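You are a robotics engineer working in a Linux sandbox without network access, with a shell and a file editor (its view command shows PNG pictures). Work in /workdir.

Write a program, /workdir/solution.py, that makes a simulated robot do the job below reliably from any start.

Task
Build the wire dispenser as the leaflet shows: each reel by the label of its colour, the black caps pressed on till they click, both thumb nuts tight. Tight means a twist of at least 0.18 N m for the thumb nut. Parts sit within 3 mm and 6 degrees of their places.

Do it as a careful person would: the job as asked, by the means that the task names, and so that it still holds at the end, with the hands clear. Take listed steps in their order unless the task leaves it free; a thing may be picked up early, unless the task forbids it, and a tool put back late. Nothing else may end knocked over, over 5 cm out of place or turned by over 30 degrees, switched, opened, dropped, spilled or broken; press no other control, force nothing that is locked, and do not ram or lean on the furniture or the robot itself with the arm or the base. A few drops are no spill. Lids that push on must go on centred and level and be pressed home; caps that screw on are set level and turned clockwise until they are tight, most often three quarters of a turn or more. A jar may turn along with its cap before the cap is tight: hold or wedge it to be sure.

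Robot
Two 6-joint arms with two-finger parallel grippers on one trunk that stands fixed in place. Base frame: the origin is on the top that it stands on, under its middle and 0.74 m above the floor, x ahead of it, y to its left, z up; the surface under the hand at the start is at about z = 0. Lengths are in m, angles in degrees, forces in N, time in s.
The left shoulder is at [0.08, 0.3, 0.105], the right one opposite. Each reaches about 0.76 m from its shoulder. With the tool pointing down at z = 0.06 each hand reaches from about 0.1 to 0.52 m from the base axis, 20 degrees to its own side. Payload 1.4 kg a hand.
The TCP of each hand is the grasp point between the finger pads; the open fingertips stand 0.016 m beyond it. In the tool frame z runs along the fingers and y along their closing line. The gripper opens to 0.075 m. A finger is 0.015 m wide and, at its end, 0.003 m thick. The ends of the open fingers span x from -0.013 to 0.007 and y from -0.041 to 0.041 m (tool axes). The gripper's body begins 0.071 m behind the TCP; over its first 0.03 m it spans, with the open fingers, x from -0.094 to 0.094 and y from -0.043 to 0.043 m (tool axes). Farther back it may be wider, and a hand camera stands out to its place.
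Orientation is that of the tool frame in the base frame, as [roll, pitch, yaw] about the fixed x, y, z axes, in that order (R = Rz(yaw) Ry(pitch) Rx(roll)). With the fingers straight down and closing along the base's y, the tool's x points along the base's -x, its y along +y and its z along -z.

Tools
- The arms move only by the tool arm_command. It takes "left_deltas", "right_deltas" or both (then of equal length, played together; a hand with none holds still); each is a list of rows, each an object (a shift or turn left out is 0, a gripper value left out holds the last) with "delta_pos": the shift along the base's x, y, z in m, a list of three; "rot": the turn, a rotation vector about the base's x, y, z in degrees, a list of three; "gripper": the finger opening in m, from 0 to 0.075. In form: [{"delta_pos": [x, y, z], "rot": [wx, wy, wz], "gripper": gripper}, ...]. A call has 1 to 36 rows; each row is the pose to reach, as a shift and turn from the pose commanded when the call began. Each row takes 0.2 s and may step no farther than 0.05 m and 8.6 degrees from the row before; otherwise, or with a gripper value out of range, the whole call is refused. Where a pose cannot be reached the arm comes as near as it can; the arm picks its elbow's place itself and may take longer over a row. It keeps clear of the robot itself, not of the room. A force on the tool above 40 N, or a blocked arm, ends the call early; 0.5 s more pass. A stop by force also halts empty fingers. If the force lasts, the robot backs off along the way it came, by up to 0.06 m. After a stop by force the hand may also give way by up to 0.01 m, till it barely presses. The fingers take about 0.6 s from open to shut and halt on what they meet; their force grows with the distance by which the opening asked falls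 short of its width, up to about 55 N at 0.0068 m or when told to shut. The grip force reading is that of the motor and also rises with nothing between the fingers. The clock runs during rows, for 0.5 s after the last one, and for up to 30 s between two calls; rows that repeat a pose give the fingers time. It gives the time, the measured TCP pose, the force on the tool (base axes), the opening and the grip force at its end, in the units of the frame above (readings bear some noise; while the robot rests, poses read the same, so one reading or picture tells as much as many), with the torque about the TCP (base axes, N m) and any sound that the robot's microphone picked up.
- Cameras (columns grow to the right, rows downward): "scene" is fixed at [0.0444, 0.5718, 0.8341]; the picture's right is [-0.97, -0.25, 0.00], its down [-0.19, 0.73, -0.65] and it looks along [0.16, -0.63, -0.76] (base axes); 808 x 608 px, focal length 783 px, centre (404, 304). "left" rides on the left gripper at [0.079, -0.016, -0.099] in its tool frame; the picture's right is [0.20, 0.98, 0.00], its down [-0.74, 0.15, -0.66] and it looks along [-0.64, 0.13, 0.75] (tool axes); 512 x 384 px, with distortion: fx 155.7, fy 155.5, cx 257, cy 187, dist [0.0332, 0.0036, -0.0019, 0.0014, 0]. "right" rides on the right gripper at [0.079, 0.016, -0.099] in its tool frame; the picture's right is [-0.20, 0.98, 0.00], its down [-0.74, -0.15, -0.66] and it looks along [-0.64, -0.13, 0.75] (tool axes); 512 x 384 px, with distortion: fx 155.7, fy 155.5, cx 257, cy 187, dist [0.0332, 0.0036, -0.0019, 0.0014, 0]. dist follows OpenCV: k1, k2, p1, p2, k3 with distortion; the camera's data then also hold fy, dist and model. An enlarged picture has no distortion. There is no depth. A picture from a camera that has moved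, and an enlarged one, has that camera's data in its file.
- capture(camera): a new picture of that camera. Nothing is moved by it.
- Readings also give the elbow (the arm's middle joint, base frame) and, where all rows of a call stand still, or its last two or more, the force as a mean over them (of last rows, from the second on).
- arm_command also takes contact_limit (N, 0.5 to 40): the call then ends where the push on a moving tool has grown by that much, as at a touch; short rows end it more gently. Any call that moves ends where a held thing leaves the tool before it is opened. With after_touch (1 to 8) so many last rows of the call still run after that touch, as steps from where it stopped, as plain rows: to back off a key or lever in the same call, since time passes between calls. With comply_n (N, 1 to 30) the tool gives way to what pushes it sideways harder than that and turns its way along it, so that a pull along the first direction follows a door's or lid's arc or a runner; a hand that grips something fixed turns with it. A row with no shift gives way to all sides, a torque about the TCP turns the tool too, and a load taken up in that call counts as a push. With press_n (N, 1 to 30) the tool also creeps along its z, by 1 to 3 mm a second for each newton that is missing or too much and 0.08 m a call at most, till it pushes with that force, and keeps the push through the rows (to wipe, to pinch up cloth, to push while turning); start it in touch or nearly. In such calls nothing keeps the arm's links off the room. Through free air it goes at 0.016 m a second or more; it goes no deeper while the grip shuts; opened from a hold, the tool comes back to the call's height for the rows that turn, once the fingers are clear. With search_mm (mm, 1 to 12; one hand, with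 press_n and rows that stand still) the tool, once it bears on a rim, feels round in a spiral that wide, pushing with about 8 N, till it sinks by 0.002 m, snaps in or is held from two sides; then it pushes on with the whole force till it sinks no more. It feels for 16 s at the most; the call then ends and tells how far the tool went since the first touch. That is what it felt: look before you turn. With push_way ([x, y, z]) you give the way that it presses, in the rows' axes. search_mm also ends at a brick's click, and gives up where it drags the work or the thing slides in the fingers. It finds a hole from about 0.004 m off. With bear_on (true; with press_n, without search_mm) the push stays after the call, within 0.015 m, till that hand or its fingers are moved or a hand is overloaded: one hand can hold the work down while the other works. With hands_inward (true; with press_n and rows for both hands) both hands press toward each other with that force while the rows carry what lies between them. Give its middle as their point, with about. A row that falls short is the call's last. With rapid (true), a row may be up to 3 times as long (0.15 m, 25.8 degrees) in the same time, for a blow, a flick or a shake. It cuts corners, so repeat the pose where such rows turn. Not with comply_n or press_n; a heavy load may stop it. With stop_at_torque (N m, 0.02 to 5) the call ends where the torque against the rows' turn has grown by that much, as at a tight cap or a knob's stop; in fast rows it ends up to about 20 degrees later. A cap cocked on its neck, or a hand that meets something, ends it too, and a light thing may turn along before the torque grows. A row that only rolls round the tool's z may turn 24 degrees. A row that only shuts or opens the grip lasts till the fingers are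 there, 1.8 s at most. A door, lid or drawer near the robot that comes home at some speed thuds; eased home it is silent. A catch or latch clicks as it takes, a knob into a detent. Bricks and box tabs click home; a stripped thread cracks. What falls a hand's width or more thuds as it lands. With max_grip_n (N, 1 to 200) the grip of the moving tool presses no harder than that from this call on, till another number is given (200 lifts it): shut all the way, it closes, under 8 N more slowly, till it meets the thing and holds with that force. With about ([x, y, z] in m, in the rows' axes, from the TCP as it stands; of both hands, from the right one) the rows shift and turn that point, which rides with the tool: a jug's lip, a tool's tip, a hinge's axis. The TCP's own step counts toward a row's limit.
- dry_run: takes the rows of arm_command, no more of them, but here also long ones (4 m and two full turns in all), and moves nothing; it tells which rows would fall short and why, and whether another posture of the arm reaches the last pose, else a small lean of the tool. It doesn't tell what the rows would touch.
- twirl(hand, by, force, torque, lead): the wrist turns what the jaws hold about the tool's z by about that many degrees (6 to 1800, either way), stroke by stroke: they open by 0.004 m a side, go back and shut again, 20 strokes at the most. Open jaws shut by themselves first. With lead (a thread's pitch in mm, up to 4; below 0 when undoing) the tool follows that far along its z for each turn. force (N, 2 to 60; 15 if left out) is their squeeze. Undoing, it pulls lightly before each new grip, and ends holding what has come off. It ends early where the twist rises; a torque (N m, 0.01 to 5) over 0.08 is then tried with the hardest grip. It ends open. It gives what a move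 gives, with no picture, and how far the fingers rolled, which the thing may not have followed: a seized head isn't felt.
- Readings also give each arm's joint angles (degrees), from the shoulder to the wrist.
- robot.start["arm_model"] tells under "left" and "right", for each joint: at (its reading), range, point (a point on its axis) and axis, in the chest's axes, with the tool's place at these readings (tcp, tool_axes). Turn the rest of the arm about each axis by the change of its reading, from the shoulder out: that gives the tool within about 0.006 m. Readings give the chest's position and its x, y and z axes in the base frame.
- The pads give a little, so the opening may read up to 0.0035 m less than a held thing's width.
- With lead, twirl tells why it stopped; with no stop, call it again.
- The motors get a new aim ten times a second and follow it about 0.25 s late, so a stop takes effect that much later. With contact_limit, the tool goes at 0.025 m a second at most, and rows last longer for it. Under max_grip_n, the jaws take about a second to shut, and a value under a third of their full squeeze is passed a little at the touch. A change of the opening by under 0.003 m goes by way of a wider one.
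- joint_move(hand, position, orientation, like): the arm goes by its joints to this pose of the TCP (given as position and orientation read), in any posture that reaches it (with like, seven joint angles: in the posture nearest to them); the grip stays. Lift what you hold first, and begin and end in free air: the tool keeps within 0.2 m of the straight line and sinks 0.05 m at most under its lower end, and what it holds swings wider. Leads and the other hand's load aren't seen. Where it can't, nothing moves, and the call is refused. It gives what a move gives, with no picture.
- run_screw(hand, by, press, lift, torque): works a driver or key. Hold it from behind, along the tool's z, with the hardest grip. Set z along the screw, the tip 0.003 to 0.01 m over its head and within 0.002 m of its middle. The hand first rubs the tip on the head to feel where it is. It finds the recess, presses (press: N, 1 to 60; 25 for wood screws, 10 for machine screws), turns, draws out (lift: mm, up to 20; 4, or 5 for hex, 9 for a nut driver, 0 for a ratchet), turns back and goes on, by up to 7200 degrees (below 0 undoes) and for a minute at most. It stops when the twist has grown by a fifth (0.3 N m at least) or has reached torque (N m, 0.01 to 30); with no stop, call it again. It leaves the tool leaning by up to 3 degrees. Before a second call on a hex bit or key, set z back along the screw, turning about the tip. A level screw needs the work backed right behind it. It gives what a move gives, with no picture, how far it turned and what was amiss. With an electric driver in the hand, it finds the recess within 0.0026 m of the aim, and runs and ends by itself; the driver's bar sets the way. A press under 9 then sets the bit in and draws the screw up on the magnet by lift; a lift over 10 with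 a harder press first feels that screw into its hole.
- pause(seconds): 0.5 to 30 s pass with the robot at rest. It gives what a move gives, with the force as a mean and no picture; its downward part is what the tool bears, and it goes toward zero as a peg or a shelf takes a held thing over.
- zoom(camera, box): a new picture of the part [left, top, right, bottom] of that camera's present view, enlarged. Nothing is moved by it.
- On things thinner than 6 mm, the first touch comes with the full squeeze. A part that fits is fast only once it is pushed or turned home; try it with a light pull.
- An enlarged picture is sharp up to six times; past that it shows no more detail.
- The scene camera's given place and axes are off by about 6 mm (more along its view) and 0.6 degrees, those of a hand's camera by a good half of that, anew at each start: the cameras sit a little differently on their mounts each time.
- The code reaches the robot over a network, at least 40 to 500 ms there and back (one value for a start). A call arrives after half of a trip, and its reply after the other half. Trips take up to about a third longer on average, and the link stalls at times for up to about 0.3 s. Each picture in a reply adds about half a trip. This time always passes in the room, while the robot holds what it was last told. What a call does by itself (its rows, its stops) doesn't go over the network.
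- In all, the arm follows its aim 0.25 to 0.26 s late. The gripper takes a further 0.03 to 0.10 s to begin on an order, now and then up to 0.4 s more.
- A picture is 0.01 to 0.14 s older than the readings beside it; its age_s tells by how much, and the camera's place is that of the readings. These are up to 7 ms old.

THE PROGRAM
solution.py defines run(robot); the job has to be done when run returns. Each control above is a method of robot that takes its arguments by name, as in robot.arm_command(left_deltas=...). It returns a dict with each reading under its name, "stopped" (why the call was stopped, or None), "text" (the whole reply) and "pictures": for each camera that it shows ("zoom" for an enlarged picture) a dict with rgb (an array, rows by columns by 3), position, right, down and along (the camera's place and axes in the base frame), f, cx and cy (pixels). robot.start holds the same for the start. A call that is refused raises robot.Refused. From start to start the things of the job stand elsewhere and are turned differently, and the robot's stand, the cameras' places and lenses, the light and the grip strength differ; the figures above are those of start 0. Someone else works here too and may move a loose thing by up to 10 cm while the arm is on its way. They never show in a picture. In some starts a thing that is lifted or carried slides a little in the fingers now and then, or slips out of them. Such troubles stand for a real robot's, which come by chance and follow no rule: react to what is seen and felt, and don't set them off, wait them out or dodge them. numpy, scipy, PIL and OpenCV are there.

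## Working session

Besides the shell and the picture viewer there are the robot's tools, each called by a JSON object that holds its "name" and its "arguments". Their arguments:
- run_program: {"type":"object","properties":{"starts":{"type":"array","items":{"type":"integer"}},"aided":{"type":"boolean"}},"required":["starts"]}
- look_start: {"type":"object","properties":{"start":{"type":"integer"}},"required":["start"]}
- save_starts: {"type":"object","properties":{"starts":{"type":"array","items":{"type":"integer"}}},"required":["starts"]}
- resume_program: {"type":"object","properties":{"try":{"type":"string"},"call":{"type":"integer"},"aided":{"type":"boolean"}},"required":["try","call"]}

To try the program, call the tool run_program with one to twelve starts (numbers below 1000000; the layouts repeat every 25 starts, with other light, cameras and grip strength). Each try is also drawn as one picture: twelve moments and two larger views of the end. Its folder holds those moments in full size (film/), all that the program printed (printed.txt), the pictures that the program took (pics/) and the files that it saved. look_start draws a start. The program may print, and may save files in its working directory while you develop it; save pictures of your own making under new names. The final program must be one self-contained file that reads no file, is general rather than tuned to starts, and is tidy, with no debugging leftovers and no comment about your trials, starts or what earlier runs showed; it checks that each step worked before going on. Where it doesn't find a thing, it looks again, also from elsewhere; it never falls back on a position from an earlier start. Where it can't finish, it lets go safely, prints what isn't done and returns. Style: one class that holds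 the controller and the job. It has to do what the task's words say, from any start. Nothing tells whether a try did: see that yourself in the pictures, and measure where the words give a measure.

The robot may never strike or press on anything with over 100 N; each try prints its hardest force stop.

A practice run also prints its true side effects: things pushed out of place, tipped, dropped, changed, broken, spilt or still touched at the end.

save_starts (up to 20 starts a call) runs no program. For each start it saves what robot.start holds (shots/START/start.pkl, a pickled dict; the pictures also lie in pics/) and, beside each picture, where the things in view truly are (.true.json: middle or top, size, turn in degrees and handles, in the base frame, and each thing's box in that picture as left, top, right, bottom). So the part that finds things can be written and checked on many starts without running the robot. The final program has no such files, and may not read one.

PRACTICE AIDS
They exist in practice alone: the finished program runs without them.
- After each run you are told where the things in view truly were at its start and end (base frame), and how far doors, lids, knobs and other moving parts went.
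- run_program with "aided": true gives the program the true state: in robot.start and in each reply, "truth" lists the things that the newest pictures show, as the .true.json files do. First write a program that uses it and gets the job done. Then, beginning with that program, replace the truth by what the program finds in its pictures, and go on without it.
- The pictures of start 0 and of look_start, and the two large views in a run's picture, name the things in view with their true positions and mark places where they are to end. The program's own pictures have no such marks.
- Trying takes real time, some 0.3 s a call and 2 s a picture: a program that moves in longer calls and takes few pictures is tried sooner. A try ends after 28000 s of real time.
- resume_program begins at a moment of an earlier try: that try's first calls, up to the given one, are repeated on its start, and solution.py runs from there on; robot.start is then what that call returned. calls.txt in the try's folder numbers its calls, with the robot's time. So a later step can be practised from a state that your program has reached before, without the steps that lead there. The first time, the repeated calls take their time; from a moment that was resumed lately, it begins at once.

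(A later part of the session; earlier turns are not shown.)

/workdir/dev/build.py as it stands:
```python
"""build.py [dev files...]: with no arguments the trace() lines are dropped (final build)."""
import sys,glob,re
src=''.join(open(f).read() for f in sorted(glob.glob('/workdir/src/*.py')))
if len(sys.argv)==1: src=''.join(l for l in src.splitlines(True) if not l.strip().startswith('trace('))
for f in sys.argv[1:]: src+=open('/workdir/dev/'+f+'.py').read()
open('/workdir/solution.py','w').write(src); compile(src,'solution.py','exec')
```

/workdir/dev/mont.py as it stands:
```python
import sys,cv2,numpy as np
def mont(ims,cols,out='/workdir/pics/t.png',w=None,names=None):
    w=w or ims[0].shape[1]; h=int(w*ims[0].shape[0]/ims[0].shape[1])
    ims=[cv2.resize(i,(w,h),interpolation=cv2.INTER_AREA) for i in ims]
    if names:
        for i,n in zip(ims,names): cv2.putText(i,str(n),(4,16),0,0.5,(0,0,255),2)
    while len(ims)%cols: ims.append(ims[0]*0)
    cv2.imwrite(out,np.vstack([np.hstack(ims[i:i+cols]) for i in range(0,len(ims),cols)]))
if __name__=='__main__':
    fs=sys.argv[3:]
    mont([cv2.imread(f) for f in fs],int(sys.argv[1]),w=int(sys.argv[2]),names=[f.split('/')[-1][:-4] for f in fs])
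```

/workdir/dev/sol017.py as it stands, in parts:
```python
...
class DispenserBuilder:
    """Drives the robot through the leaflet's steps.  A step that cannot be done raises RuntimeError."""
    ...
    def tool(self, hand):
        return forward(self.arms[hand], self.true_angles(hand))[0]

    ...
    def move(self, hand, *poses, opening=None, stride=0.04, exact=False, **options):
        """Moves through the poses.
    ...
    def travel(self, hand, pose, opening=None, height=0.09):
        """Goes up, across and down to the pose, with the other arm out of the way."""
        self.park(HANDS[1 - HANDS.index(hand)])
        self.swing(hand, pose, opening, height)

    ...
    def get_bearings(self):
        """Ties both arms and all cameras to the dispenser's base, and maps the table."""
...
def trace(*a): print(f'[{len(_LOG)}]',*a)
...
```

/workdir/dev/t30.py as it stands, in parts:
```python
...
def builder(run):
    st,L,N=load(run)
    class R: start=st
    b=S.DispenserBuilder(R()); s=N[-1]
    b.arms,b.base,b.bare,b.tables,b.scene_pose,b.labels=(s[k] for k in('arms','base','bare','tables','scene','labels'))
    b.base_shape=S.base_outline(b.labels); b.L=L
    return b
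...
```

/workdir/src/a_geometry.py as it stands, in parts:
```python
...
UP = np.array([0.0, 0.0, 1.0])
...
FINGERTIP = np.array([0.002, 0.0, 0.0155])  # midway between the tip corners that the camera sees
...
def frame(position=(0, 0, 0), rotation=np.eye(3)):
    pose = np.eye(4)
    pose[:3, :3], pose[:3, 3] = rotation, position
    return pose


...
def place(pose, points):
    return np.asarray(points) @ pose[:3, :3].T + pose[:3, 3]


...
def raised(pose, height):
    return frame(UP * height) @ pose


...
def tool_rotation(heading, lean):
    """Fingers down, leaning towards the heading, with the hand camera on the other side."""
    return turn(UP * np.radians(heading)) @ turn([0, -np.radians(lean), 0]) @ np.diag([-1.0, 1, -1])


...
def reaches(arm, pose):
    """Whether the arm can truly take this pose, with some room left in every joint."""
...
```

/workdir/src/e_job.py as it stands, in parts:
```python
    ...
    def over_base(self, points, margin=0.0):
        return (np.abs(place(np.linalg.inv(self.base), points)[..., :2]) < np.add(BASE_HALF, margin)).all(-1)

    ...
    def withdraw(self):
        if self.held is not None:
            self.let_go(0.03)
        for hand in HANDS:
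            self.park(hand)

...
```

{"name": "run_program", "arguments": {"starts": [36,37,41,43]}}

```text
start 36: the program ran to its end; ended at 307 s after 139 calls; force stops 2, the hardest at 43 N; side effects: none; picture: runs/018_start36/film.png
truly, at the start (base frame, m): felt washer middle [0.213, 0.023, 0.004], turned -127.0 degrees; blue wire reel middle [0.398, 0.275, 0.015], turned -46.0 degrees; nylon roller middle [0.333, -0.301, 0.007], turned 177.0 degrees; felt washer middle [0.318, 0.106, 0.004], turned -155.0 degrees; green wire reel middle [0.552, 0.248, 0.015], turned 57.0 degrees; nylon roller middle [0.226, -0.236, 0.007], turned -101.0 degrees; felt washer middle [0.427, 0.155, 0.004], turned -163.0 degrees; red wire reel middle [0.296, 0.188, 0.015], turned 14.0 degrees; nylon roller middle [0.163, -0.076, 0.007], turned 149.0 degrees; roller guard middle [0.485, -0.346, 0.015], turned -118.0 degrees; spindle cap middle [0.213, -0.128, 0.008], turned 67.0 degrees; spindle cap middle [0.234, -0.182, 0.008], turned 175.0 degrees; spindle cap middle [0.278, -0.29, 0.008], turned -147.0 degrees; thumb nut middle [0.38, -0.406, 0.007], turned 154.0 degrees; yellow jig peg middle [0.405, 0.391, 0.027], turned 90.0 degrees; yellow jig peg middle [0.355, 0.391, 0.027], turned 90.0 degrees
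truly, at the end (base frame, m): felt washer middle [0.213, 0.023, 0.004], turned -127.0 degrees; blue wire reel middle [0.398, 0.275, 0.015], turned -46.0 degrees; nylon roller middle [0.333, -0.301, 0.007], turned 177.0 degrees; felt washer middle [0.318, 0.106, 0.004], turned -155.0 degrees; green wire reel middle [0.552, 0.248, 0.015], turned 57.0 degrees; nylon roller middle [0.226, -0.236, 0.007], turned -101.0 degrees; felt washer middle [0.427, 0.155, 0.004], turned -163.0 degrees; red wire reel middle [0.296, 0.188, 0.015], turned 14.0 degrees; nylon roller middle [0.219, 0.464, 0.007], turned -15.0 degrees; roller guard middle [0.485, -0.346, 0.015], turned -118.0 degrees; spindle cap middle [0.247, 0.112, 0.008], turned 16.0 degrees; spindle cap middle [0.234, -0.182, 0.008], turned 175.0 degrees; spindle cap middle [0.278, -0.29, 0.008], turned -147.0 degrees; thumb nut middle [0.418, -0.302, 0.007], turned 168.0 degrees; thumb nut middle [0.38, -0.406, 0.007], turned 154.0 degrees; teal t-shirt middle [0.212, -0.739, 0.022]
-0.6]
[103]     down [-0.  -1.4  0.6]
[104] take -70 12 0.0207 [-1.9, 6.3, 0.0]
[105] aside -0.31 [0.242 0.118 0.   ] -120
[107] held 0.97 0 [-0.5  0.1 18.8] [-1.   0.1 -1.7] 0.2
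[113]    shares up {'up': (0.87, 1.0), 'inv': (0.63, -3.3), 'lying': (0.88, 6.0)}
[113] loose black cap 0.87 [242.7 117.2   1. ] [0.  0.2 1. ] up -120.0
[114]     settle [ 0.2 -0.9 -0.3]
[115]     down [ 0.6  2.1 11.2]
[115] take -120 -44 0.0278 [-4.3, -2.7, 18.5]
[116] ===== nylon roller
[116] pick nylon roller [ 0.166 -0.075  0.   ] left -74 12 0.01 direct
[119]    shares up {'up': (0.91, 0.2), 'lying': (0.75, -0.6)}
[119] loose nylon roller 0.91 [165.4 -73.5   0.2] [0.2 0.4 0.2] up -0.0
[121]    shares up {'up': (0.86, 0.6), 'lying': (0.79, -1.9)}
[121] loose nylon roller 0.86 [165.6 -73.    0.6] [0.2 0.5 0.4] up -0.0
[122]     settle [-0.6  0.9  2. ]
[123]     settle [ 0.3 -1.2 -1.5]
[124]     down [-0.   0.9  0.9]
[125] take -74 12 0.0226 [-1.4, 4.3, -0.4]
[126] aside -0.18 [0.206 0.46  0.   ] 123
[129] held 0.98 0 [-2.5  0.1 19.3] [-0.6  0.1 -0.5] 0.7
[135]    shares up {'up': (0.97, -0.2), 'lying': (0.8, 5.4)}
[135] loose nylon roller 0.97 [206.2 460.3  -0.2] [-0.6 -0.4 -0.2] up 122.7
[136]     settle [0.3 0.7 0.4]
[137]     down [ 0.7 -0.5  6.3]
[137] take 123 -44 0.0298 [0.1, 3.4, 14.8]
cpu 57
................................................................................................................................................................................................................................................................................................................................................................................................................................................................................................................................................................................................................................................................................................................................................................................................................................................................................................................................................................................................................................................................................................................................................................................................................................................

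start 37: the program ran to its end; ended at 345 s after 161 calls; force stops 0; side effects: none; picture: runs/018_start37/film.png
truly, at the start (base frame, m): felt washer middle [0.229, -0.126, 0.004], turned -164.0 degrees; blue wire reel middle [0.349, 0.161, 0.015], turned 130.0 degrees; nylon roller middle [0.281, -0.354, 0.007], turned -131.0 degrees; felt washer middle [0.209, 0.026, 0.004], turned 163.0 degrees; green wire reel middle [0.426, 0.33, 0.015], turned 157.0 degrees; nylon roller middle [0.278, -0.308, 0.007], turned -91.0 degrees; felt washer middle [0.614, 0.238, 0.004], turned -131.0 degrees; red wire reel middle [0.245, 0.18, 0.015], turned -41.0 degrees; nylon roller middle [0.468, -0.198, 0.007], turned 86.0 degrees; roller guard middle [0.47, -0.307, 0.015], turned -92.0 degrees; spindle cap middle [0.25, -0.182, 0.008], turned 125.0 degrees; spindle cap middle [0.347, -0.219, 0.008], turned 9.0 degrees; spindle cap middle [0.363, -0.264, 0.008], turned 89.0 degrees; thumb nut middle [0.341, -0.328, 0.007], turned -36.0 degrees; thumb nut middle [0.384, -0.389, 0.007], turned 138.0 degrees; wooden rest middle [0.47, -0.307, 0.006], turned -92.0 degrees
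truly, at the end (base frame, m): felt washer middle [0.229, -0.126, 0.004], turned -164.0 degrees; blue wire reel middle [0.349, 0.161, 0.015], turned 130.0 degrees; nylon roller middle [0.285, -0.223, 0.007], turned -127.0 degrees; felt washer middle [0.209, 0.026, 0.004], turned 163.0 degrees; green wire reel middle [0.426, 0.33, 0.015], turned 157.0 degrees; nylon roller middle [0.278, -0.308, 0.007], turned -91.0 degrees; felt washer middle [0.614, 0.238, 0.004], turned -131.0 degrees; red wire reel middle [0.245, 0.18, 0.015], turned -41.0 degrees; nylon roller middle [0.468, -0.198, 0.007], turned 86.0 degrees; roller guard middle [0.47, -0.307, 0.015], turned -92.0 degrees; spindle cap middle [0.174, -0.062, 0.008], turned -179.0 degrees; spindle cap middle [0.347, -0.219, 0.008], turned 9.0 degrees; spindle cap middle [0.363, -0.263, 0.008], turned 89.0 degrees; thumb nut middle [0.14, 0.066, 0.007], turned -55.0 degrees; thumb nut middle [0.384, -0.389, 0.007], turned 138.0 degrees; teal t-shirt middle [0.212, -0.689, 0.022]
-1.9  2.4 -0.8]
[125]     down [ 1.1 -0.2 -1.2]
[126] take -39 18 0.0209 [-2.7, 6.1, 0.6]
[127] aside -0.37 [ 0.17  -0.062  0.   ] 17
[129] held 0.95 0 [ 0.7 -0.4 17.7] [-0.  -0.4 -1.2] 0.4
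[135]    shares up {'up': (0.85, 0.5), 'inv': (0.58, -3.8), 'lying': (0.81, 0.5)}
[135] loose black cap 0.85 [169.5 -59.4   0.5] [-0.3  2.2  0.5] up 16.9
[136]     settle [-2.2 -1.6  5.2]
[137]     settle [-1.9 -1.4  4.7]
[137] take 17 -44 0.0282 [0.2, 0.6, 13.0]
[138] ===== nylon roller
[138] pick nylon roller [ 0.278 -0.354  0.   ] right -59 6 0.05 direct
[143]    shares up {'up': (0.94, -0.2), 'lying': (0.78, -0.2)}
[143] loose nylon roller 0.94 [ 275.8 -357.    -0.2] [-0.2  0.5 -0.2] up -0.0
[145]    shares up {'up': (0.92, -0.4), 'lying': (0.75, -2.2)}
[145] loose nylon roller 0.92 [ 275.5 -357.    -0.4] [-0.3  0.  -0.2] up -0.0
[146]     settle [-0.1  0.9  0.1]
[147]     down [ 0.5 -0.3 -0.4]
[148] take -60 6 0.0224 [-2.5, 1.9, 3.1]
[149] aside -0.17 [ 0.278 -0.224  0.   ] -56
[151] held 0.98 0 [-1.7 -0.  17.9] [ 0.1 -0.  -0.1] 0.6
[157]    shares up {'up': (0.98, -1.6), 'lying': (0.81, -6.1)}
[157] loose nylon roller 0.98 [ 278.1 -226.2   -1.6] [-1.4 -2.4 -1.6] up -55.8
[158]     settle [ 0.2  0.6 -0.9]
[159]     down [-0.2  2.6  8. ]
[159] take -56 -44 0.0301 [2.5, -1.6, 11.3]
cpu 71
................................................................................................................................................................................................................................................................................................................................................................................................................................................................................................................................................................................................................................................................................................................................................................................................................................................................................................................................................................................................................................................................................................................................................................................................................................................

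start 41: the program ran to its end; ended at 283 s after 135 calls; force stops 8, the hardest at 59 N; side effects: none; picture: runs/018_start41/film.png
truly, at the start (base frame, m): felt washer middle [0.338, 0.173, 0.004], turned -90.0 degrees; blue wire reel middle [0.323, 0.055, 0.015], turned -83.0 degrees; nylon roller middle [0.257, -0.323, 0.007], turned 148.0 degrees; felt washer middle [0.248, -0.011, 0.004], turned -43.0 degrees; green wire reel middle [0.586, 0.135, 0.015], turned -98.0 degrees; nylon roller middle [0.265, -0.443, 0.007], turned 28.0 degrees; felt washer middle [0.169, -0.058, 0.004], turned 79.0 degrees; red wire reel middle [0.18, 0.104, 0.015], turned -25.0 degrees; nylon roller middle [0.335, -0.471, 0.007], turned -77.0 degrees; roller guard middle [0.48, -0.439, 0.015], turned -83.0 degrees; spindle cap middle [0.187, -0.347, 0.008], turned 104.0 degrees; spindle cap middle [0.35, -0.418, 0.008], turned 24.0 degrees; spindle cap middle [0.374, -0.376, 0.008], turned -93.0 degrees; thumb nut middle [0.31, -0.552, 0.007], turned -58.0 degrees; thumb nut middle [0.29, -0.378, 0.007], turned 113.0 degrees; yellow jig peg middle [0.405, 0.291, 0.027], turned 90.0 degrees
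truly, at the end (base frame, m): felt washer middle [0.338, 0.173, 0.004], turned -90.0 degrees; blue wire reel middle [0.323, 0.055, 0.015], turned -83.0 degrees; nylon roller middle [0.257, -0.323, 0.007], turned 148.0 degrees; felt washer middle [0.248, -0.011, 0.004], turned -43.0 degrees; green wire reel middle [0.586, 0.135, 0.015], turned -98.0 degrees; nylon roller middle [0.404, -0.387, 0.007], turned 140.0 degrees; felt washer middle [0.169, -0.058, 0.004], turned 79.0 degrees; red wire reel middle [0.18, 0.104, 0.015], turned -25.0 degrees; nylon roller middle [0.335, -0.471, 0.007], turned -77.0 degrees; roller guard middle [0.48, -0.439, 0.015], turned -83.0 degrees; spindle cap middle [0.187, -0.347, 0.008], turned 104.0 degrees; spindle cap middle [0.35, -0.418, 0.008], turned 24.0 degrees; spindle cap middle [0.314, -0.368, 0.008], turned -20.0 degrees; thumb nut middle [0.31, -0.552, 0.007], turned -58.0 degrees; thumb nut middle [0.226, -0.097, 0.007], turned 108.0 degrees; teal t-shirt middle [0.212, -0.839, 0.022]
[0.7 0.8 0.9]
[121] take -35 6 0.0226 [1.3, -1.9, 1.9]
[122] aside -0.23 [ 0.404 -0.386  0.   ] 76
[124] held 0.96 0 [-2.3 -0.1 19.1] [-0.4 -0.1 -0.3] 0.5
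  #129 t=267.1 arm_command: stopped in row 9 (right hand): | stopped in row 9 (right hand): the force on the tool passed its limit at 40 N (the readings are from after the stop); the commanded pose is now the measured one
[130]    shares up {'up': (0.82, 0.1), 'lying': (0.73, 0.3)}
[130] loose nylon roller 0.82 [ 403.4 -387.1    0.1] [-0.3 -0.8  0.1] up 75.9
  #131 t=270.5 arm_command: stopped in row 4 (right hand): | stopped in row 4 (right hand): the force on the tool passed its limit at 47 N (the readings are from after the stop); the commanded pose is now the measured one
[131]     settle [ 7.6  7.  41.8]
  #132 t=272.4 arm_command: stopped in row 4 (right hand): | stopped in row 4 (right hand): the force on the tool passed its limit at 47 N (the readings are from after the stop); the commanded pose is now the measured one
[132]     settle [ 7.6  7.5 42.3]
[132] take 76 -44 0.0293 [-1.8, 1.5, 7.7]
  #133 t=274.4 arm_command: stopped in row 4 (right hand): | stopped in row 4 (right hand): the force on the tool passed its limit at 59 N (the readings are from after the stop); the commanded pose is now the measured one
cpu 57
................................................................................................................................................................................................................................................................................................................................................................................................................................................................................................................................................................................................................................................................................................................................................................................................................................................................................................................................................................................................................................................................................................................................................................................................................................................

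start 43: the program ran to its end; ended at 268 s after 134 calls; force stops 4, the hardest at 61 N; side effects: none; picture: runs/018_start43/film.png
truly, at the start (base frame, m): felt washer middle [0.234, -0.342, 0.004], turned 20.0 degrees; blue wire reel middle [0.304, 0.044, 0.015], turned 5.0 degrees; nylon roller middle [0.339, -0.401, 0.007], turned -122.0 degrees; felt washer middle [0.125, -0.106, 0.004], turned -25.0 degrees; green wire reel middle [0.451, -0.002, 0.015], turned -149.0 degrees; nylon roller middle [0.283, -0.43, 0.007], turned 142.0 degrees; felt washer middle [0.218, -0.096, 0.004], turned -99.0 degrees; red wire reel middle [0.151, 0.066, 0.015], turned -113.0 degrees; nylon roller middle [0.207, -0.166, 0.007], turned -50.0 degrees; roller guard middle [0.47, -0.456, 0.015], turned -90.0 degrees; spindle cap middle [0.185, -0.283, 0.008], turned -23.0 degrees; spindle cap middle [0.29, -0.366, 0.008], turned -23.0 degrees; spindle cap middle [0.401, -0.344, 0.008], turned -169.0 degrees; thumb nut middle [0.216, -0.489, 0.007], turned -156.0 degrees; thumb nut middle [0.369, -0.53, 0.007], turned 132.0 degrees; yellow jig peg middle [0.405, 0.291, 0.027], turned 90.0 degrees
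truly, at the end (base frame, m): felt washer middle [0.234, -0.342, 0.004], turned 20.0 degrees; blue wire reel middle [0.304, 0.044, 0.015], turned 5.0 degrees; nylon roller middle [0.339, -0.401, 0.007], turned -122.0 degrees; felt washer middle [0.125, -0.106, 0.004], turned -25.0 degrees; green wire reel middle [0.451, -0.002, 0.015], turned -149.0 degrees; nylon roller middle [0.282, -0.43, 0.007], turned 142.0 degrees; felt washer middle [0.218, -0.096, 0.004], turned -99.0 degrees; red wire reel middle [0.151, 0.066, 0.015], turned -113.0 degrees; nylon roller middle [0.336, -0.362, 0.007], turned -15.0 degrees; roller guard middle [0.47, -0.456, 0.015], turned -90.0 degrees; spindle cap middle [0.185, -0.283, 0.008], turned -23.0 degrees; spindle cap middle [0.211, -0.455, 0.008], turned 22.0 degrees; spindle cap middle [0.401, -0.344, 0.008], turned -169.0 degrees; thumb nut middle [0.221, -0.038, 0.007], turned -106.0 degrees; thumb nut middle [0.369, -0.53, 0.007], turned 132.0 degrees; teal t-shirt middle [0.212, -0.839, 0.022]
[0.4 0.8 0. ]
[120] take 41 6 0.0229 [-2.6, -2.1, -0.6]
[121] aside 0.53 [ 0.332 -0.368  0.   ] 76
[123] held 0.98 0 [-1.5  0.  17.7] [-0.2  0.  -0.6] 0.3
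  #128 t=254.4 arm_command: stopped in row 10 (right hand) | stopped in row 10 (right hand): the force on the tool passed its limit at 51 N (the readings are from after the stop); the commanded pose is now the measured one
[129]    shares up {'up': (0.8, -1.2), 'lying': (0.8, -5.8)}
[129] loose nylon roller 0.8 [ 330.  -369.6   -1.2] [-2.1 -1.1 -1.2] up 76.0
  #130 t=256.8 arm_command: stopped in row 3 (right hand): | stopped in row 3 (right hand): the force on the tool passed its limit at 60 N (the readings are from after the stop); the commanded pose is now the measured one
[130]     settle [ 7.1  7.9 29.2]
  #131 t=258.0 arm_command: stopped in row 3 (right hand): | stopped in row 3 (right hand): the force on the tool passed its limit at 61 N (the readings are from after the stop); the commanded pose is now the measured one
[131]     settle [ 8.6  7.7 30.5]
[131] take 76 -44 0.0298 [3.0, 3.3, 15.4]
  #132 t=259.4 arm_command: stopped in row 5 (right hand): | stopped in row 5 (right hand): the force on the tool passed its limit at 47 N (the readings are from after the stop); the commanded pose is now the measured one
cpu 62
................................................................................................................................................................................................................................................................................................................................................................................................................................................................................................................................................................................................................................................................................................................................................................................................................................................................................................................................................................................................................................................................................................................................................................................................................................................
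```

```bash
cd /workdir && for s in 36 37 41 43; do echo == $s; grep -E "aside|settle|down|take|stopped|rolled" runs/018_start$s/printed.txt | cut -c1-150 | grep -B3 -E "take .* -44" | head -30; done; ls runs/018_start41/film
```

```text
== 36
[91]     settle [ -2.3 -13.7  37.2]
  #92 t=180.8 arm_command: stopped in row 10 (right hand) | stopped in row 10 (right hand): the force on the tool passed its limit at 41 N (the readin
[92]     settle [ -2.6 -15.1  39.2]
[92] take 91 -44 0.0318 [0.2, -3.8, 13.2]
--
[105] aside -0.31 [0.242 0.118 0.   ] -120
[114]     settle [ 0.2 -0.9 -0.3]
[115]     down [ 0.6  2.1 11.2]
[115] take -120 -44 0.0278 [-4.3, -2.7, 18.5]
--
[126] aside -0.18 [0.206 0.46  0.   ] 123
[136]     settle [0.3 0.7 0.4]
[137]     down [ 0.7 -0.5  6.3]
[137] take 123 -44 0.0298 [0.1, 3.4, 14.8]
== 37
[94]     settle [ 1.1 -0.3 -0.7]
[95]     settle [-0.1 -0.6 -0.7]
[96]     down [-0.7  0.8 12.9]
[96] take -11 -44 0.0316 [6.6, 2.8, 19.2]
--
[127] aside -0.37 [ 0.17  -0.062  0.   ] 17
[136]     settle [-2.2 -1.6  5.2]
[137]     settle [-1.9 -1.4  4.7]
[137] take 17 -44 0.0282 [0.2, 0.6, 13.0]
--
[149] aside -0.17 [ 0.278 -0.224  0.   ] -56
[158]     settle [ 0.2  0.6 -0.9]
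[159]     down [-0.2  2.6  8. ]
[159] take -56 -44 0.0301 [2.5, -1.6, 11.3]
== 41
[89]     settle [ 5.6  6.8 15.1]
  #90 t=173.8 arm_command: stopped in row 5 (right hand): | stopped in row 5 (right hand): the force on the tool passed its limit at 40 N (the reading
[90]     settle [ 5.1  7.3 10.8]
[90] take -24 -44 0.0391 [0.2, 2.4, -1.6]
--
[111]     settle [-0.7  0.2  2.9]
  #112 t=224.6 arm_command: stopped in row 4 (right hand): | stopped in row 4 (right hand): the force on the tool passed its limit at 50 N (the readin
[112]     down [ 0.5  0.6 21.2]
[112] take 60 -44 0.0273 [4.1, 1.8, 15.4]
--
[131]     settle [ 7.6  7.  41.8]
  #132 t=272.4 arm_command: stopped in row 4 (right hand): | stopped in row 4 (right hand): the force on the tool passed its limit at 47 N (the readin
[132]     settle [ 7.6  7.5 42.3]
[132] take 76 -44 0.0293 [-1.8, 1.5, 7.7]
== 43
[80] aside 0.0 [ 0.224 -0.044  0.   ] -18
[89]     settle [-3.2  0.6  7.5]
[90]     settle [-2.5 -0.   6.8]
[90] take -18 -44 0.0319 [1.4, 0.0, 23.7]
--
[109]     settle [-1.5  0.6 -0.1]
[110]     settle [ 0.1 -0.9  0.8]
[111]     down [-1.7 -2.4  7.5]
[111] take 28 -44 0.0278 [2.6, 1.3, 12.1]
--
[130]     settle [ 7.1  7.9 29.2]
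  #131 t=258.0 arm_command: stopped in row 3 (right hand): | stopped in row 3 (right hand): the force on the tool passed its limit at 61 N (the readin
[131]     settle [ 8.6  7.7 30.5]
[131] take 76 -44 0.0298 [3.0, 3.3, 15.4]
00_0s.png
01_13s.png
02_37s.png
03_55s.png
04_74s.png
05_99s.png
06_118s.png
07_146s.png
08_180s.png
09_205s.png
10_249s.png
11_283s.png
```

View /workdir/runs/018_start41/film.png

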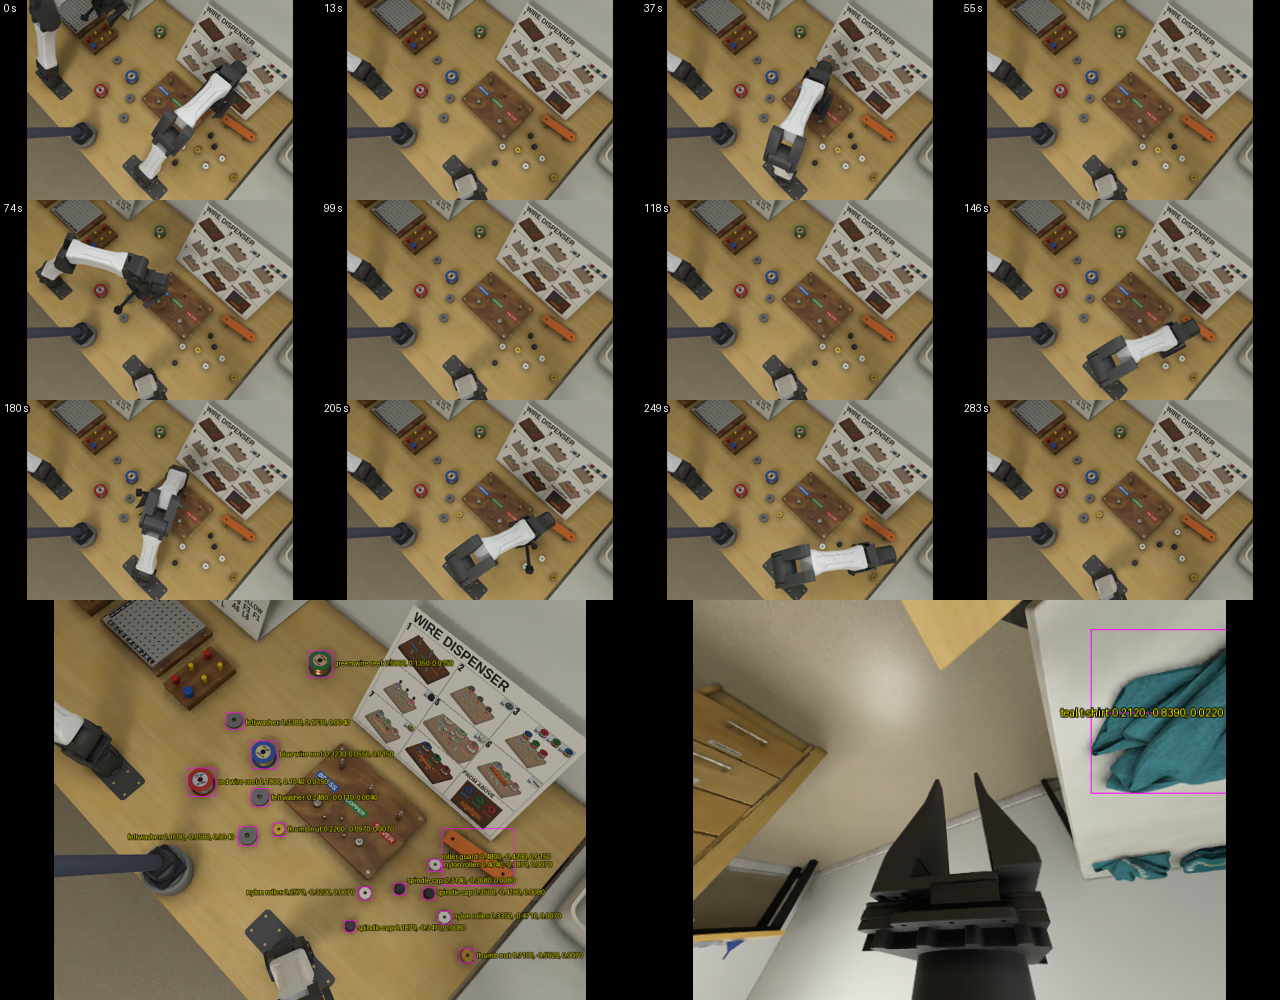

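```bash
cd /workdir && cat dev/t30.py dev/replay.py | head -80
```

```text
from replay import *
import solution as S
from mont import mont
def builder(run):
    st,L,N=load(run)
    class R: start=st
    b=S.DispenserBuilder(R()); s=N[-1]
    b.arms,b.base,b.bare,b.tables,b.scene_pose,b.labels=(s[k] for k in('arms','base','bare','tables','scene','labels'))
    b.base_shape=S.base_outline(b.labels); b.L=L
    return b
def view(b,i):
    """view of call i (1-based), with the readings of that moment"""
    c,a,r=b.L[i-1]; cam=a['camera']
    b.reading=next((x[2] for x in b.L[i-1::-1] if 'left_position' in x[2]),b.robot.start)
    p=rgb(list(r['pictures'].values())[0]); return S.make_view(p,b.camera_pose(cam,p))
if __name__=='__main__':
    b=builder('014_start29'); ims=[]
    for name,xy,z in (('guard',(.454,-.439),.018),('guard',(.455,-.48),.018),('nut',(.2675+.007,-.530),.014),('cap',(.303,-.393),.016),('cap',(.384,-.354),.016),('table',(.33,-.5),0)):
        for i in range(57,72):
            v=view(b,i); px=S.project(v,np.array([*xy,z]))
            if 20<px[0]<v.rgb.shape[1]-20 and 20<px[1]<v.rgb.shape[0]-20:
                c=S.top_view(v,S.ground_grid(xy,(.002,.002),z,.001)).reshape(-1,3); print(name,i,np.median(c,0),np.median(S.shades(c,b.tables['scene']),0).round(2)); 
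                x,y=px.astype(int); ims.append(cv2.resize(cv2.getRectSubPix(v.rgb[...,::-1].astype(np.uint8),(200,150),(int(x),int(y))),(400,300))); break
    b=builder('014_start25')
    for i in (174-3,175,176,177,178,236):
        r=b.L[i-1][2]
        if r['pictures']: ims.append(cv2.resize(cv2.imread(list(r['pictures'].values())[0]['file']),(400,300)))
    mont(ims,3)
import pickle,sys,glob,cv2,numpy as np
sys.path.insert(0,'/workdir')
np.set_printoptions(suppress=True,linewidth=200)
def load(run):
    st,L,N=pickle.load(open(f'/workdir/runs/{run}/log.pkl','rb'))
    fs=sorted(glob.glob(f'/workdir/runs/{run}/pics/*.png'),key=lambda f:int(f.split('/')[-1].split('_')[0]))
    fs=[f for f in fs if int(f.split('/')[-1].split('_')[0])>0]
    k=0
    for c,a,r in L:
        for p in r['pictures'].values(): p['file']=fs[k] if k<len(fs) else None; k+=1
    return st,L,N
def rgb(p):
    p=dict(p); p['rgb']=cv2.imread(p['file'])[...,::-1].copy(); return p
class Replay:
    def __init__(s,run): s.start,s.L,s.N=load(run); s.i=0
    def __getattr__(s,name):
        def f(**k):
            c,a,r=s.L[s.i]; s.i+=1
            assert c==name,(s.i,c,name)
            r=dict(r); r['pictures']={n:rgb(p) for n,p in r['pictures'].items()}; return r
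        return f
```

```bash
cd /workdir/dev && cat > t60.py <<'E'
from t30 import *
for s,calls in ((36,(91,92,115,137)),(37,(96,136,159)),(41,(89,112,129,131)),(43,(89,111,128,130))):
    b=builder(f'018_start{s}')
    feats={'sp':[(x,y,S.SPINDLE_TOP) for x,y in S.SPINDLES],'st':[(x,y,S.STUD_TOP) for x,y in S.STUDS],'pin':[(x,y,S.PIN_TOP) for x,y in S.PINS]}
    for i in calls:
        c,a,r=b.L[i-1]; hand='left' if 'left_deltas' in a else 'right'; b.reading=r
        T=b.tool(hand); Ti=np.linalg.inv(T)
        n=Ti[:3,:3]@S.UP; d=T[2,3]
        print(s,i,hand,T[:3,3].round(3),'up in tool',n.round(2),'tcp z',round(d,4),'F',r[hand+'_ft_force'],'M',r[hand+'_moment'],'over base',b.over_base(S.place(T,[(-.094,0,-.07),(-.05,0,-.03)])))
        F=np.array(r[hand+'_ft_force']);M=np.array(r[hand+'_moment']); print('    lever (tool)',(Ti[:3,:3]@(np.cross(F,M)/F.dot(F))*1000).round())
        for k,P in feats.items():
            for p in S.place(Ti@b.base,P):
                if abs(p[1])<.08 and -.16<p[0]<.03 and p[2]>-.2: print('    ',k,(p*1000).round())
E
python3 t60.py
```

```text
36 91 right [ 0.42  -0.297  0.064] up in tool [ 0.75  0.01 -0.66] tcp z 0.0644 F [0.2, -3.0, 11.3] M [1.54, -0.06, -0.22] over base [ True False]
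    lever (tool) [ -58.  -12. -118.]
     sp [-145.  -10. -170.]
     sp [ -90.  -10. -106.]
36 92 right [ 0.42  -0.298  0.066] up in tool [ 0.77  0.   -0.64] tcp z 0.0661 F [0.2, -3.8, 13.2] M [1.92, -0.11, -0.24] over base [ True False]
    lever (tool) [ -56.  -15. -128.]
     sp [-144.  -10. -173.]
     sp [ -90.  -11. -108.]
36 115 left [0.24  0.113 0.033] up in tool [ 0.71 -0.   -0.71] tcp z 0.0328 F [-4.3, -2.7, 18.5] M [-1.97, 0.89, -0.22] over base [False False]
    lever (tool) [-95.  14. -60.]
36 137 left [0.203 0.466 0.025] up in tool [ 0.7   0.   -0.71] tcp z 0.0254 F [0.1, 3.4, 14.8] M [1.22, 1.16, -0.47] over base [False False]
    lever (tool) [-91.  26. -65.]
37 96 right [0.14  0.06  0.025] up in tool [ 0.71  0.01 -0.7 ] tcp z 0.0251 F [6.6, 2.8, 19.2] M [-0.91, -2.07, 0.57] over base [False False]
    lever (tool) [-94. -30. -57.]
     st [-110.    9. -146.]
     pin [-138.  -49. -151.]
     pin [-118.  -25. -131.]
37 136 left [ 0.174 -0.059  0.044] up in tool [ 0.71 -0.   -0.71] tcp z 0.0439 F [0.0, 2.4, 10.1] M [0.27, -1.0, 0.26] over base [ True False]
    lever (tool) [-77.  -5. -68.]
     sp [-156.  -45. -187.]
     st [-113.   44. -121.]
     st [-88. -75. -95.]
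     pin [-119.  -19. -104.]
     pin [-110.   16.  -94.]
     pin [-98. -40. -82.]
37 159 right [ 0.282 -0.23   0.026] up in tool [ 0.71  0.01 -0.7 ] tcp z 0.0255 F [2.5, -1.6, 11.3] M [-1.04, -0.47, 0.27] over base [False False]
    lever (tool) [-82. -21. -53.]
41 89 right [ 0.233 -0.097  0.051] up in tool [ 0.7   0.04 -0.72] tcp z 0.0511 F [4.9, 0.5, 14.4] M [-0.73, -1.47, 0.19] over base [ True  True]
    lever (tool) [-95.  -6. -52.]
     sp [-138.    7. -155.]
     st [-66.  19. -61.]
     pin [-102.  -33.  -76.]
     pin [-79. -17. -53.]
     pin [-96. -69. -72.]
41 112 right [ 0.317 -0.362  0.043] up in tool [ 0.7   0.01 -0.72] tcp z 0.0425 F [4.1, 1.8, 15.4] M [1.65, -0.6, -0.58] over base [ True False]
    lever (tool) [-94.  26. -61.]
     sp [-134.   -2. -163.]
     sp [ -81.  -44. -112.]
     st [-72.  54. -78.]
     pin [-126.   75. -108.]
41 129 right [ 0.411 -0.373  0.074] up in tool [ 0.66 -0.02 -0.75] tcp z 0.0739 F [-3.6, 0.0, 4.8] M [0.58, -0.15, -0.1] over base [ True False]
    lever (tool) [-43.  -5. -58.]
     sp [-148.   32. -121.]
     sp [-86.  13. -66.]
41 131 right [ 0.412 -0.373  0.078] up in tool [ 0.69 -0.03 -0.72] tcp z 0.0783 F [-2.7, 1.2, 5.6] M [0.63, -0.18, -0.1] over base [ True False]
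    lever (tool) [-65.  -4. -53.]
     sp [-145.   31. -124.]
     sp [-86.  13. -66.]
43 89 right [ 0.227 -0.047  0.044] up in tool [ 0.71  0.   -0.7 ] tcp z 0.0439 F [4.5, 2.4, 18.4] M [-0.85, -1.99, 0.48] over base [ True False]
    lever (tool) [-93. -15. -67.]
     sp [-129.    7. -162.]
     sp [-147.  -74. -180.]
     st [-79. -44. -87.]
     pin [-89. -79. -74.]
43 111 right [ 0.21  -0.458  0.029] up in tool [ 0.72  0.   -0.7 ] tcp z 0.0294 F [2.6, 1.3, 12.1] M [0.29, -0.96, 0.06] over base [False False]
    lever (tool) [-67. -17. -42.]
43 128 right [ 0.338 -0.356  0.065] up in tool [ 0.66  0.   -0.75] tcp z 0.0654 F [3.6, 2.9, 8.2] M [0.79, 0.03, -0.38] over base [ True  True]
    lever (tool) [-79.  34. -37.]
     sp [-136.  -48. -121.]
     sp [-73. -65. -66.]
     st [-87.  37. -55.]
     pin [-144.   39.  -84.]
     pin [-120.   55.  -62.]
43 130 right [ 0.338 -0.355  0.065] up in tool [ 0.66  0.01 -0.75] tcp z 0.0649 F [2.0, 3.5, 13.4] M [1.41, 0.07, -0.54] over base [ True  True]
    lever (tool) [-89.  35. -45.]
     sp [-135.  -49. -122.]
     sp [-72. -66. -67.]
     st [-86.  37. -55.]
     pin [-144.   38.  -84.]
     pin [-120.   55.  -62.]
```

```bash
cd /workdir
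cat > dev/probe8.py <<'E'

def _probe(robot):
    b=DispenserBuilder(robot); b.survey=lambda:None; b.get_bearings()
    hand,spot,heading='left',np.array([.22,.47,0]),123
    if b.base[1,3]>-.1: hand,spot,heading='right',np.array([.2,-.12,0]),-30
    hand,spot,heading='left',np.array([.22,.47,0]),123
    for lean in (0,-30,-36,-42,40,46,52,58):
        R=tool_rotation(heading,lean)
        pose=frame(spot+UP*.045-R@FINGERTIP,R)
        if not reaches(b.arms[hand],pose): trace('no reach',lean); continue
        (b.travel(hand,pose,.034) if lean==0 else b.move(hand,pose,exact=True))
        b.move(hand,raised(pose,-.052),stride=.004,contact_limit=6)
        T=b.tool(hand); r=b.reading
        F=np.array(r[hand+'_ft_force']);M=np.array(r[hand+'_moment'])
        trace('lean',lean,'tcp z',round(T[2,3],4),'lowest tip',place(T,[(-.0084,0,.016),(.0022,0,.016)])[:,2].round(4),'up',T[2,:3].round(3),'F',F,'lever',(T[:3,:3].T@(np.cross(F,M)/F.dot(F))*1000).round())
        b.move(hand,raised(T,.03))
    b.withdraw()
_run=_probe
E
python3 dev/build.py hook probe8
```

```text
(no output)
```

{"name": "run_program", "arguments": {"starts": [36]}}

```text
start 36: the program ran to its end; ended at 164 s after 78 calls; force stops 0; side effects: none; picture: runs/019_start36/film.png
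truly, at the start (base frame, m): felt washer middle [0.213, 0.023, 0.004], turned -127.0 degrees; blue wire reel middle [0.398, 0.275, 0.015], turned -46.0 degrees; nylon roller middle [0.333, -0.301, 0.007], turned 177.0 degrees; felt washer middle [0.318, 0.106, 0.004], turned -155.0 degrees; green wire reel middle [0.552, 0.248, 0.015], turned 57.0 degrees; nylon roller middle [0.226, -0.236, 0.007], turned -101.0 degrees; felt washer middle [0.427, 0.155, 0.004], turned -163.0 degrees; red wire reel middle [0.296, 0.188, 0.015], turned 14.0 degrees; nylon roller middle [0.163, -0.076, 0.007], turned 149.0 degrees; roller guard middle [0.485, -0.346, 0.015], turned -118.0 degrees; spindle cap middle [0.213, -0.128, 0.008], turned 67.0 degrees; spindle cap middle [0.234, -0.182, 0.008], turned 175.0 degrees; spindle cap middle [0.278, -0.29, 0.008], turned -147.0 degrees; thumb nut middle [0.38, -0.406, 0.007], turned 154.0 degrees; yellow jig peg middle [0.405, 0.391, 0.027], turned 90.0 degrees; yellow jig peg middle [0.355, 0.391, 0.027], turned 90.0 degrees
truly, at the end (base frame, m): felt washer middle [0.213, 0.023, 0.004], turned -127.0 degrees; blue wire reel middle [0.398, 0.275, 0.015], turned -46.0 degrees; nylon roller middle [0.333, -0.301, 0.007], turned 177.0 degrees; felt washer middle [0.318, 0.106, 0.004], turned -155.0 degrees; green wire reel middle [0.552, 0.248, 0.015], turned 57.0 degrees; nylon roller middle [0.226, -0.236, 0.007], turned -101.0 degrees; felt washer middle [0.427, 0.155, 0.004], turned -163.0 degrees; red wire reel middle [0.296, 0.188, 0.015], turned 14.0 degrees; nylon roller middle [0.163, -0.076, 0.007], turned 149.0 degrees; roller guard middle [0.485, -0.346, 0.015], turned -118.0 degrees; spindle cap middle [0.213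, -0.128, 0.008], turned 67.0 degrees; spindle cap middle [0.234, -0.182, 0.008], turned 175.0 degrees; spindle cap middle [0.278, -0.29, 0.008], turned -147.0 degrees; thumb nut middle [0.211, -0.419, 0.007], turned 42.0 degrees; thumb nut middle [0.38, -0.406, 0.007], turned 154.0 degrees; teal t-shirt middle [0.212, -0.739, 0.022]
e force on the tool changed by as much as was asked; the commanded pose now lies on the row's line, as far along as the tool got
[67] lean -42 tcp z 0.0219 lowest tip [0.0045 0.0116] up [ 0.673  0.009 -0.739] F [0.6 0.6 4.6] lever [-90.  19. -80.]
  #70 t=140.7 arm_command: stopped in row 16 (left hand): | stopped in row 16 (left hand): the force on the tool changed by as much as was asked; the commanded pose now lies on the row's line, as far along as the tool got
[70] lean 40 tcp z 0.0128 lowest tip [ 0.0059 -0.0009] up [-0.642  0.015 -0.766] F [-1.3 -0.7  1.2] lever [-28. -26. -18.]
  #73 t=148.4 arm_command: stopped in row 15 (left hand): | stopped in row 15 (left hand): the force on the tool changed by as much as was asked; the commanded pose now lies on the row's line, as far along as the tool got
[73] lean 46 tcp z 0.0127 lowest tip [0.0077 0.    ] up [-0.722  0.009 -0.692] F [ 0.4 -2.9  2.3] lever [-6. 27.  9.]
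  #76 t=156.1 arm_command: stopped in row 14 (left hand): | stopped in row 14 (left hand): the force on the tool changed by as much as was asked; the commanded pose now lies on the row's line, as far along as the tool got
[76] lean 52 tcp z 0.0127 lowest tip [0.0096 0.0012] up [-0.793  0.007 -0.609] F [ 2.8 -1.  -1.3] lever [-15. -11. -15.]
[77] no reach 58
cpu 9
................................................................................................................................................................................................................................................................................................................................................................................................................................................................................................................................................................................................................................................................................................................................................................................................................................................................................................................................................................................................................................................................................................................................................................................................................................................
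```

```bash
cd /workdir && grep -E "\] lean|reach" runs/019_start36/printed.txt | cut -c1-200
```

```text
[58] lean 0 tcp z 0.0113 lowest tip [-0.0047 -0.0047] up [ 0.006  0.008 -1.   ] F [-0.5  0.8  3.8] lever [-12.  11.   3.]
[61] lean -30 tcp z 0.0145 lowest tip [-0.0035  0.0019] up [ 0.509  0.002 -0.861] F [-2.   0.1  0.7] lever [-26.   9.  26.]
[64] lean -36 tcp z 0.0149 lowest tip [-0.003   0.0034] up [ 0.601  0.002 -0.799] F [-0.4  2.4 -0.6] lever [  8.  -3. -18.]
[67] lean -42 tcp z 0.0219 lowest tip [0.0045 0.0116] up [ 0.673  0.009 -0.739] F [0.6 0.6 4.6] lever [-90.  19. -80.]
[70] lean 40 tcp z 0.0128 lowest tip [ 0.0059 -0.0009] up [-0.642  0.015 -0.766] F [-1.3 -0.7  1.2] lever [-28. -26. -18.]
[73] lean 46 tcp z 0.0127 lowest tip [0.0077 0.    ] up [-0.722  0.009 -0.692] F [ 0.4 -2.9  2.3] lever [-6. 27.  9.]
[76] lean 52 tcp z 0.0127 lowest tip [0.0096 0.0012] up [-0.793  0.007 -0.609] F [ 2.8 -1.  -1.3] lever [-15. -11. -15.]
[77] no reach 58
```

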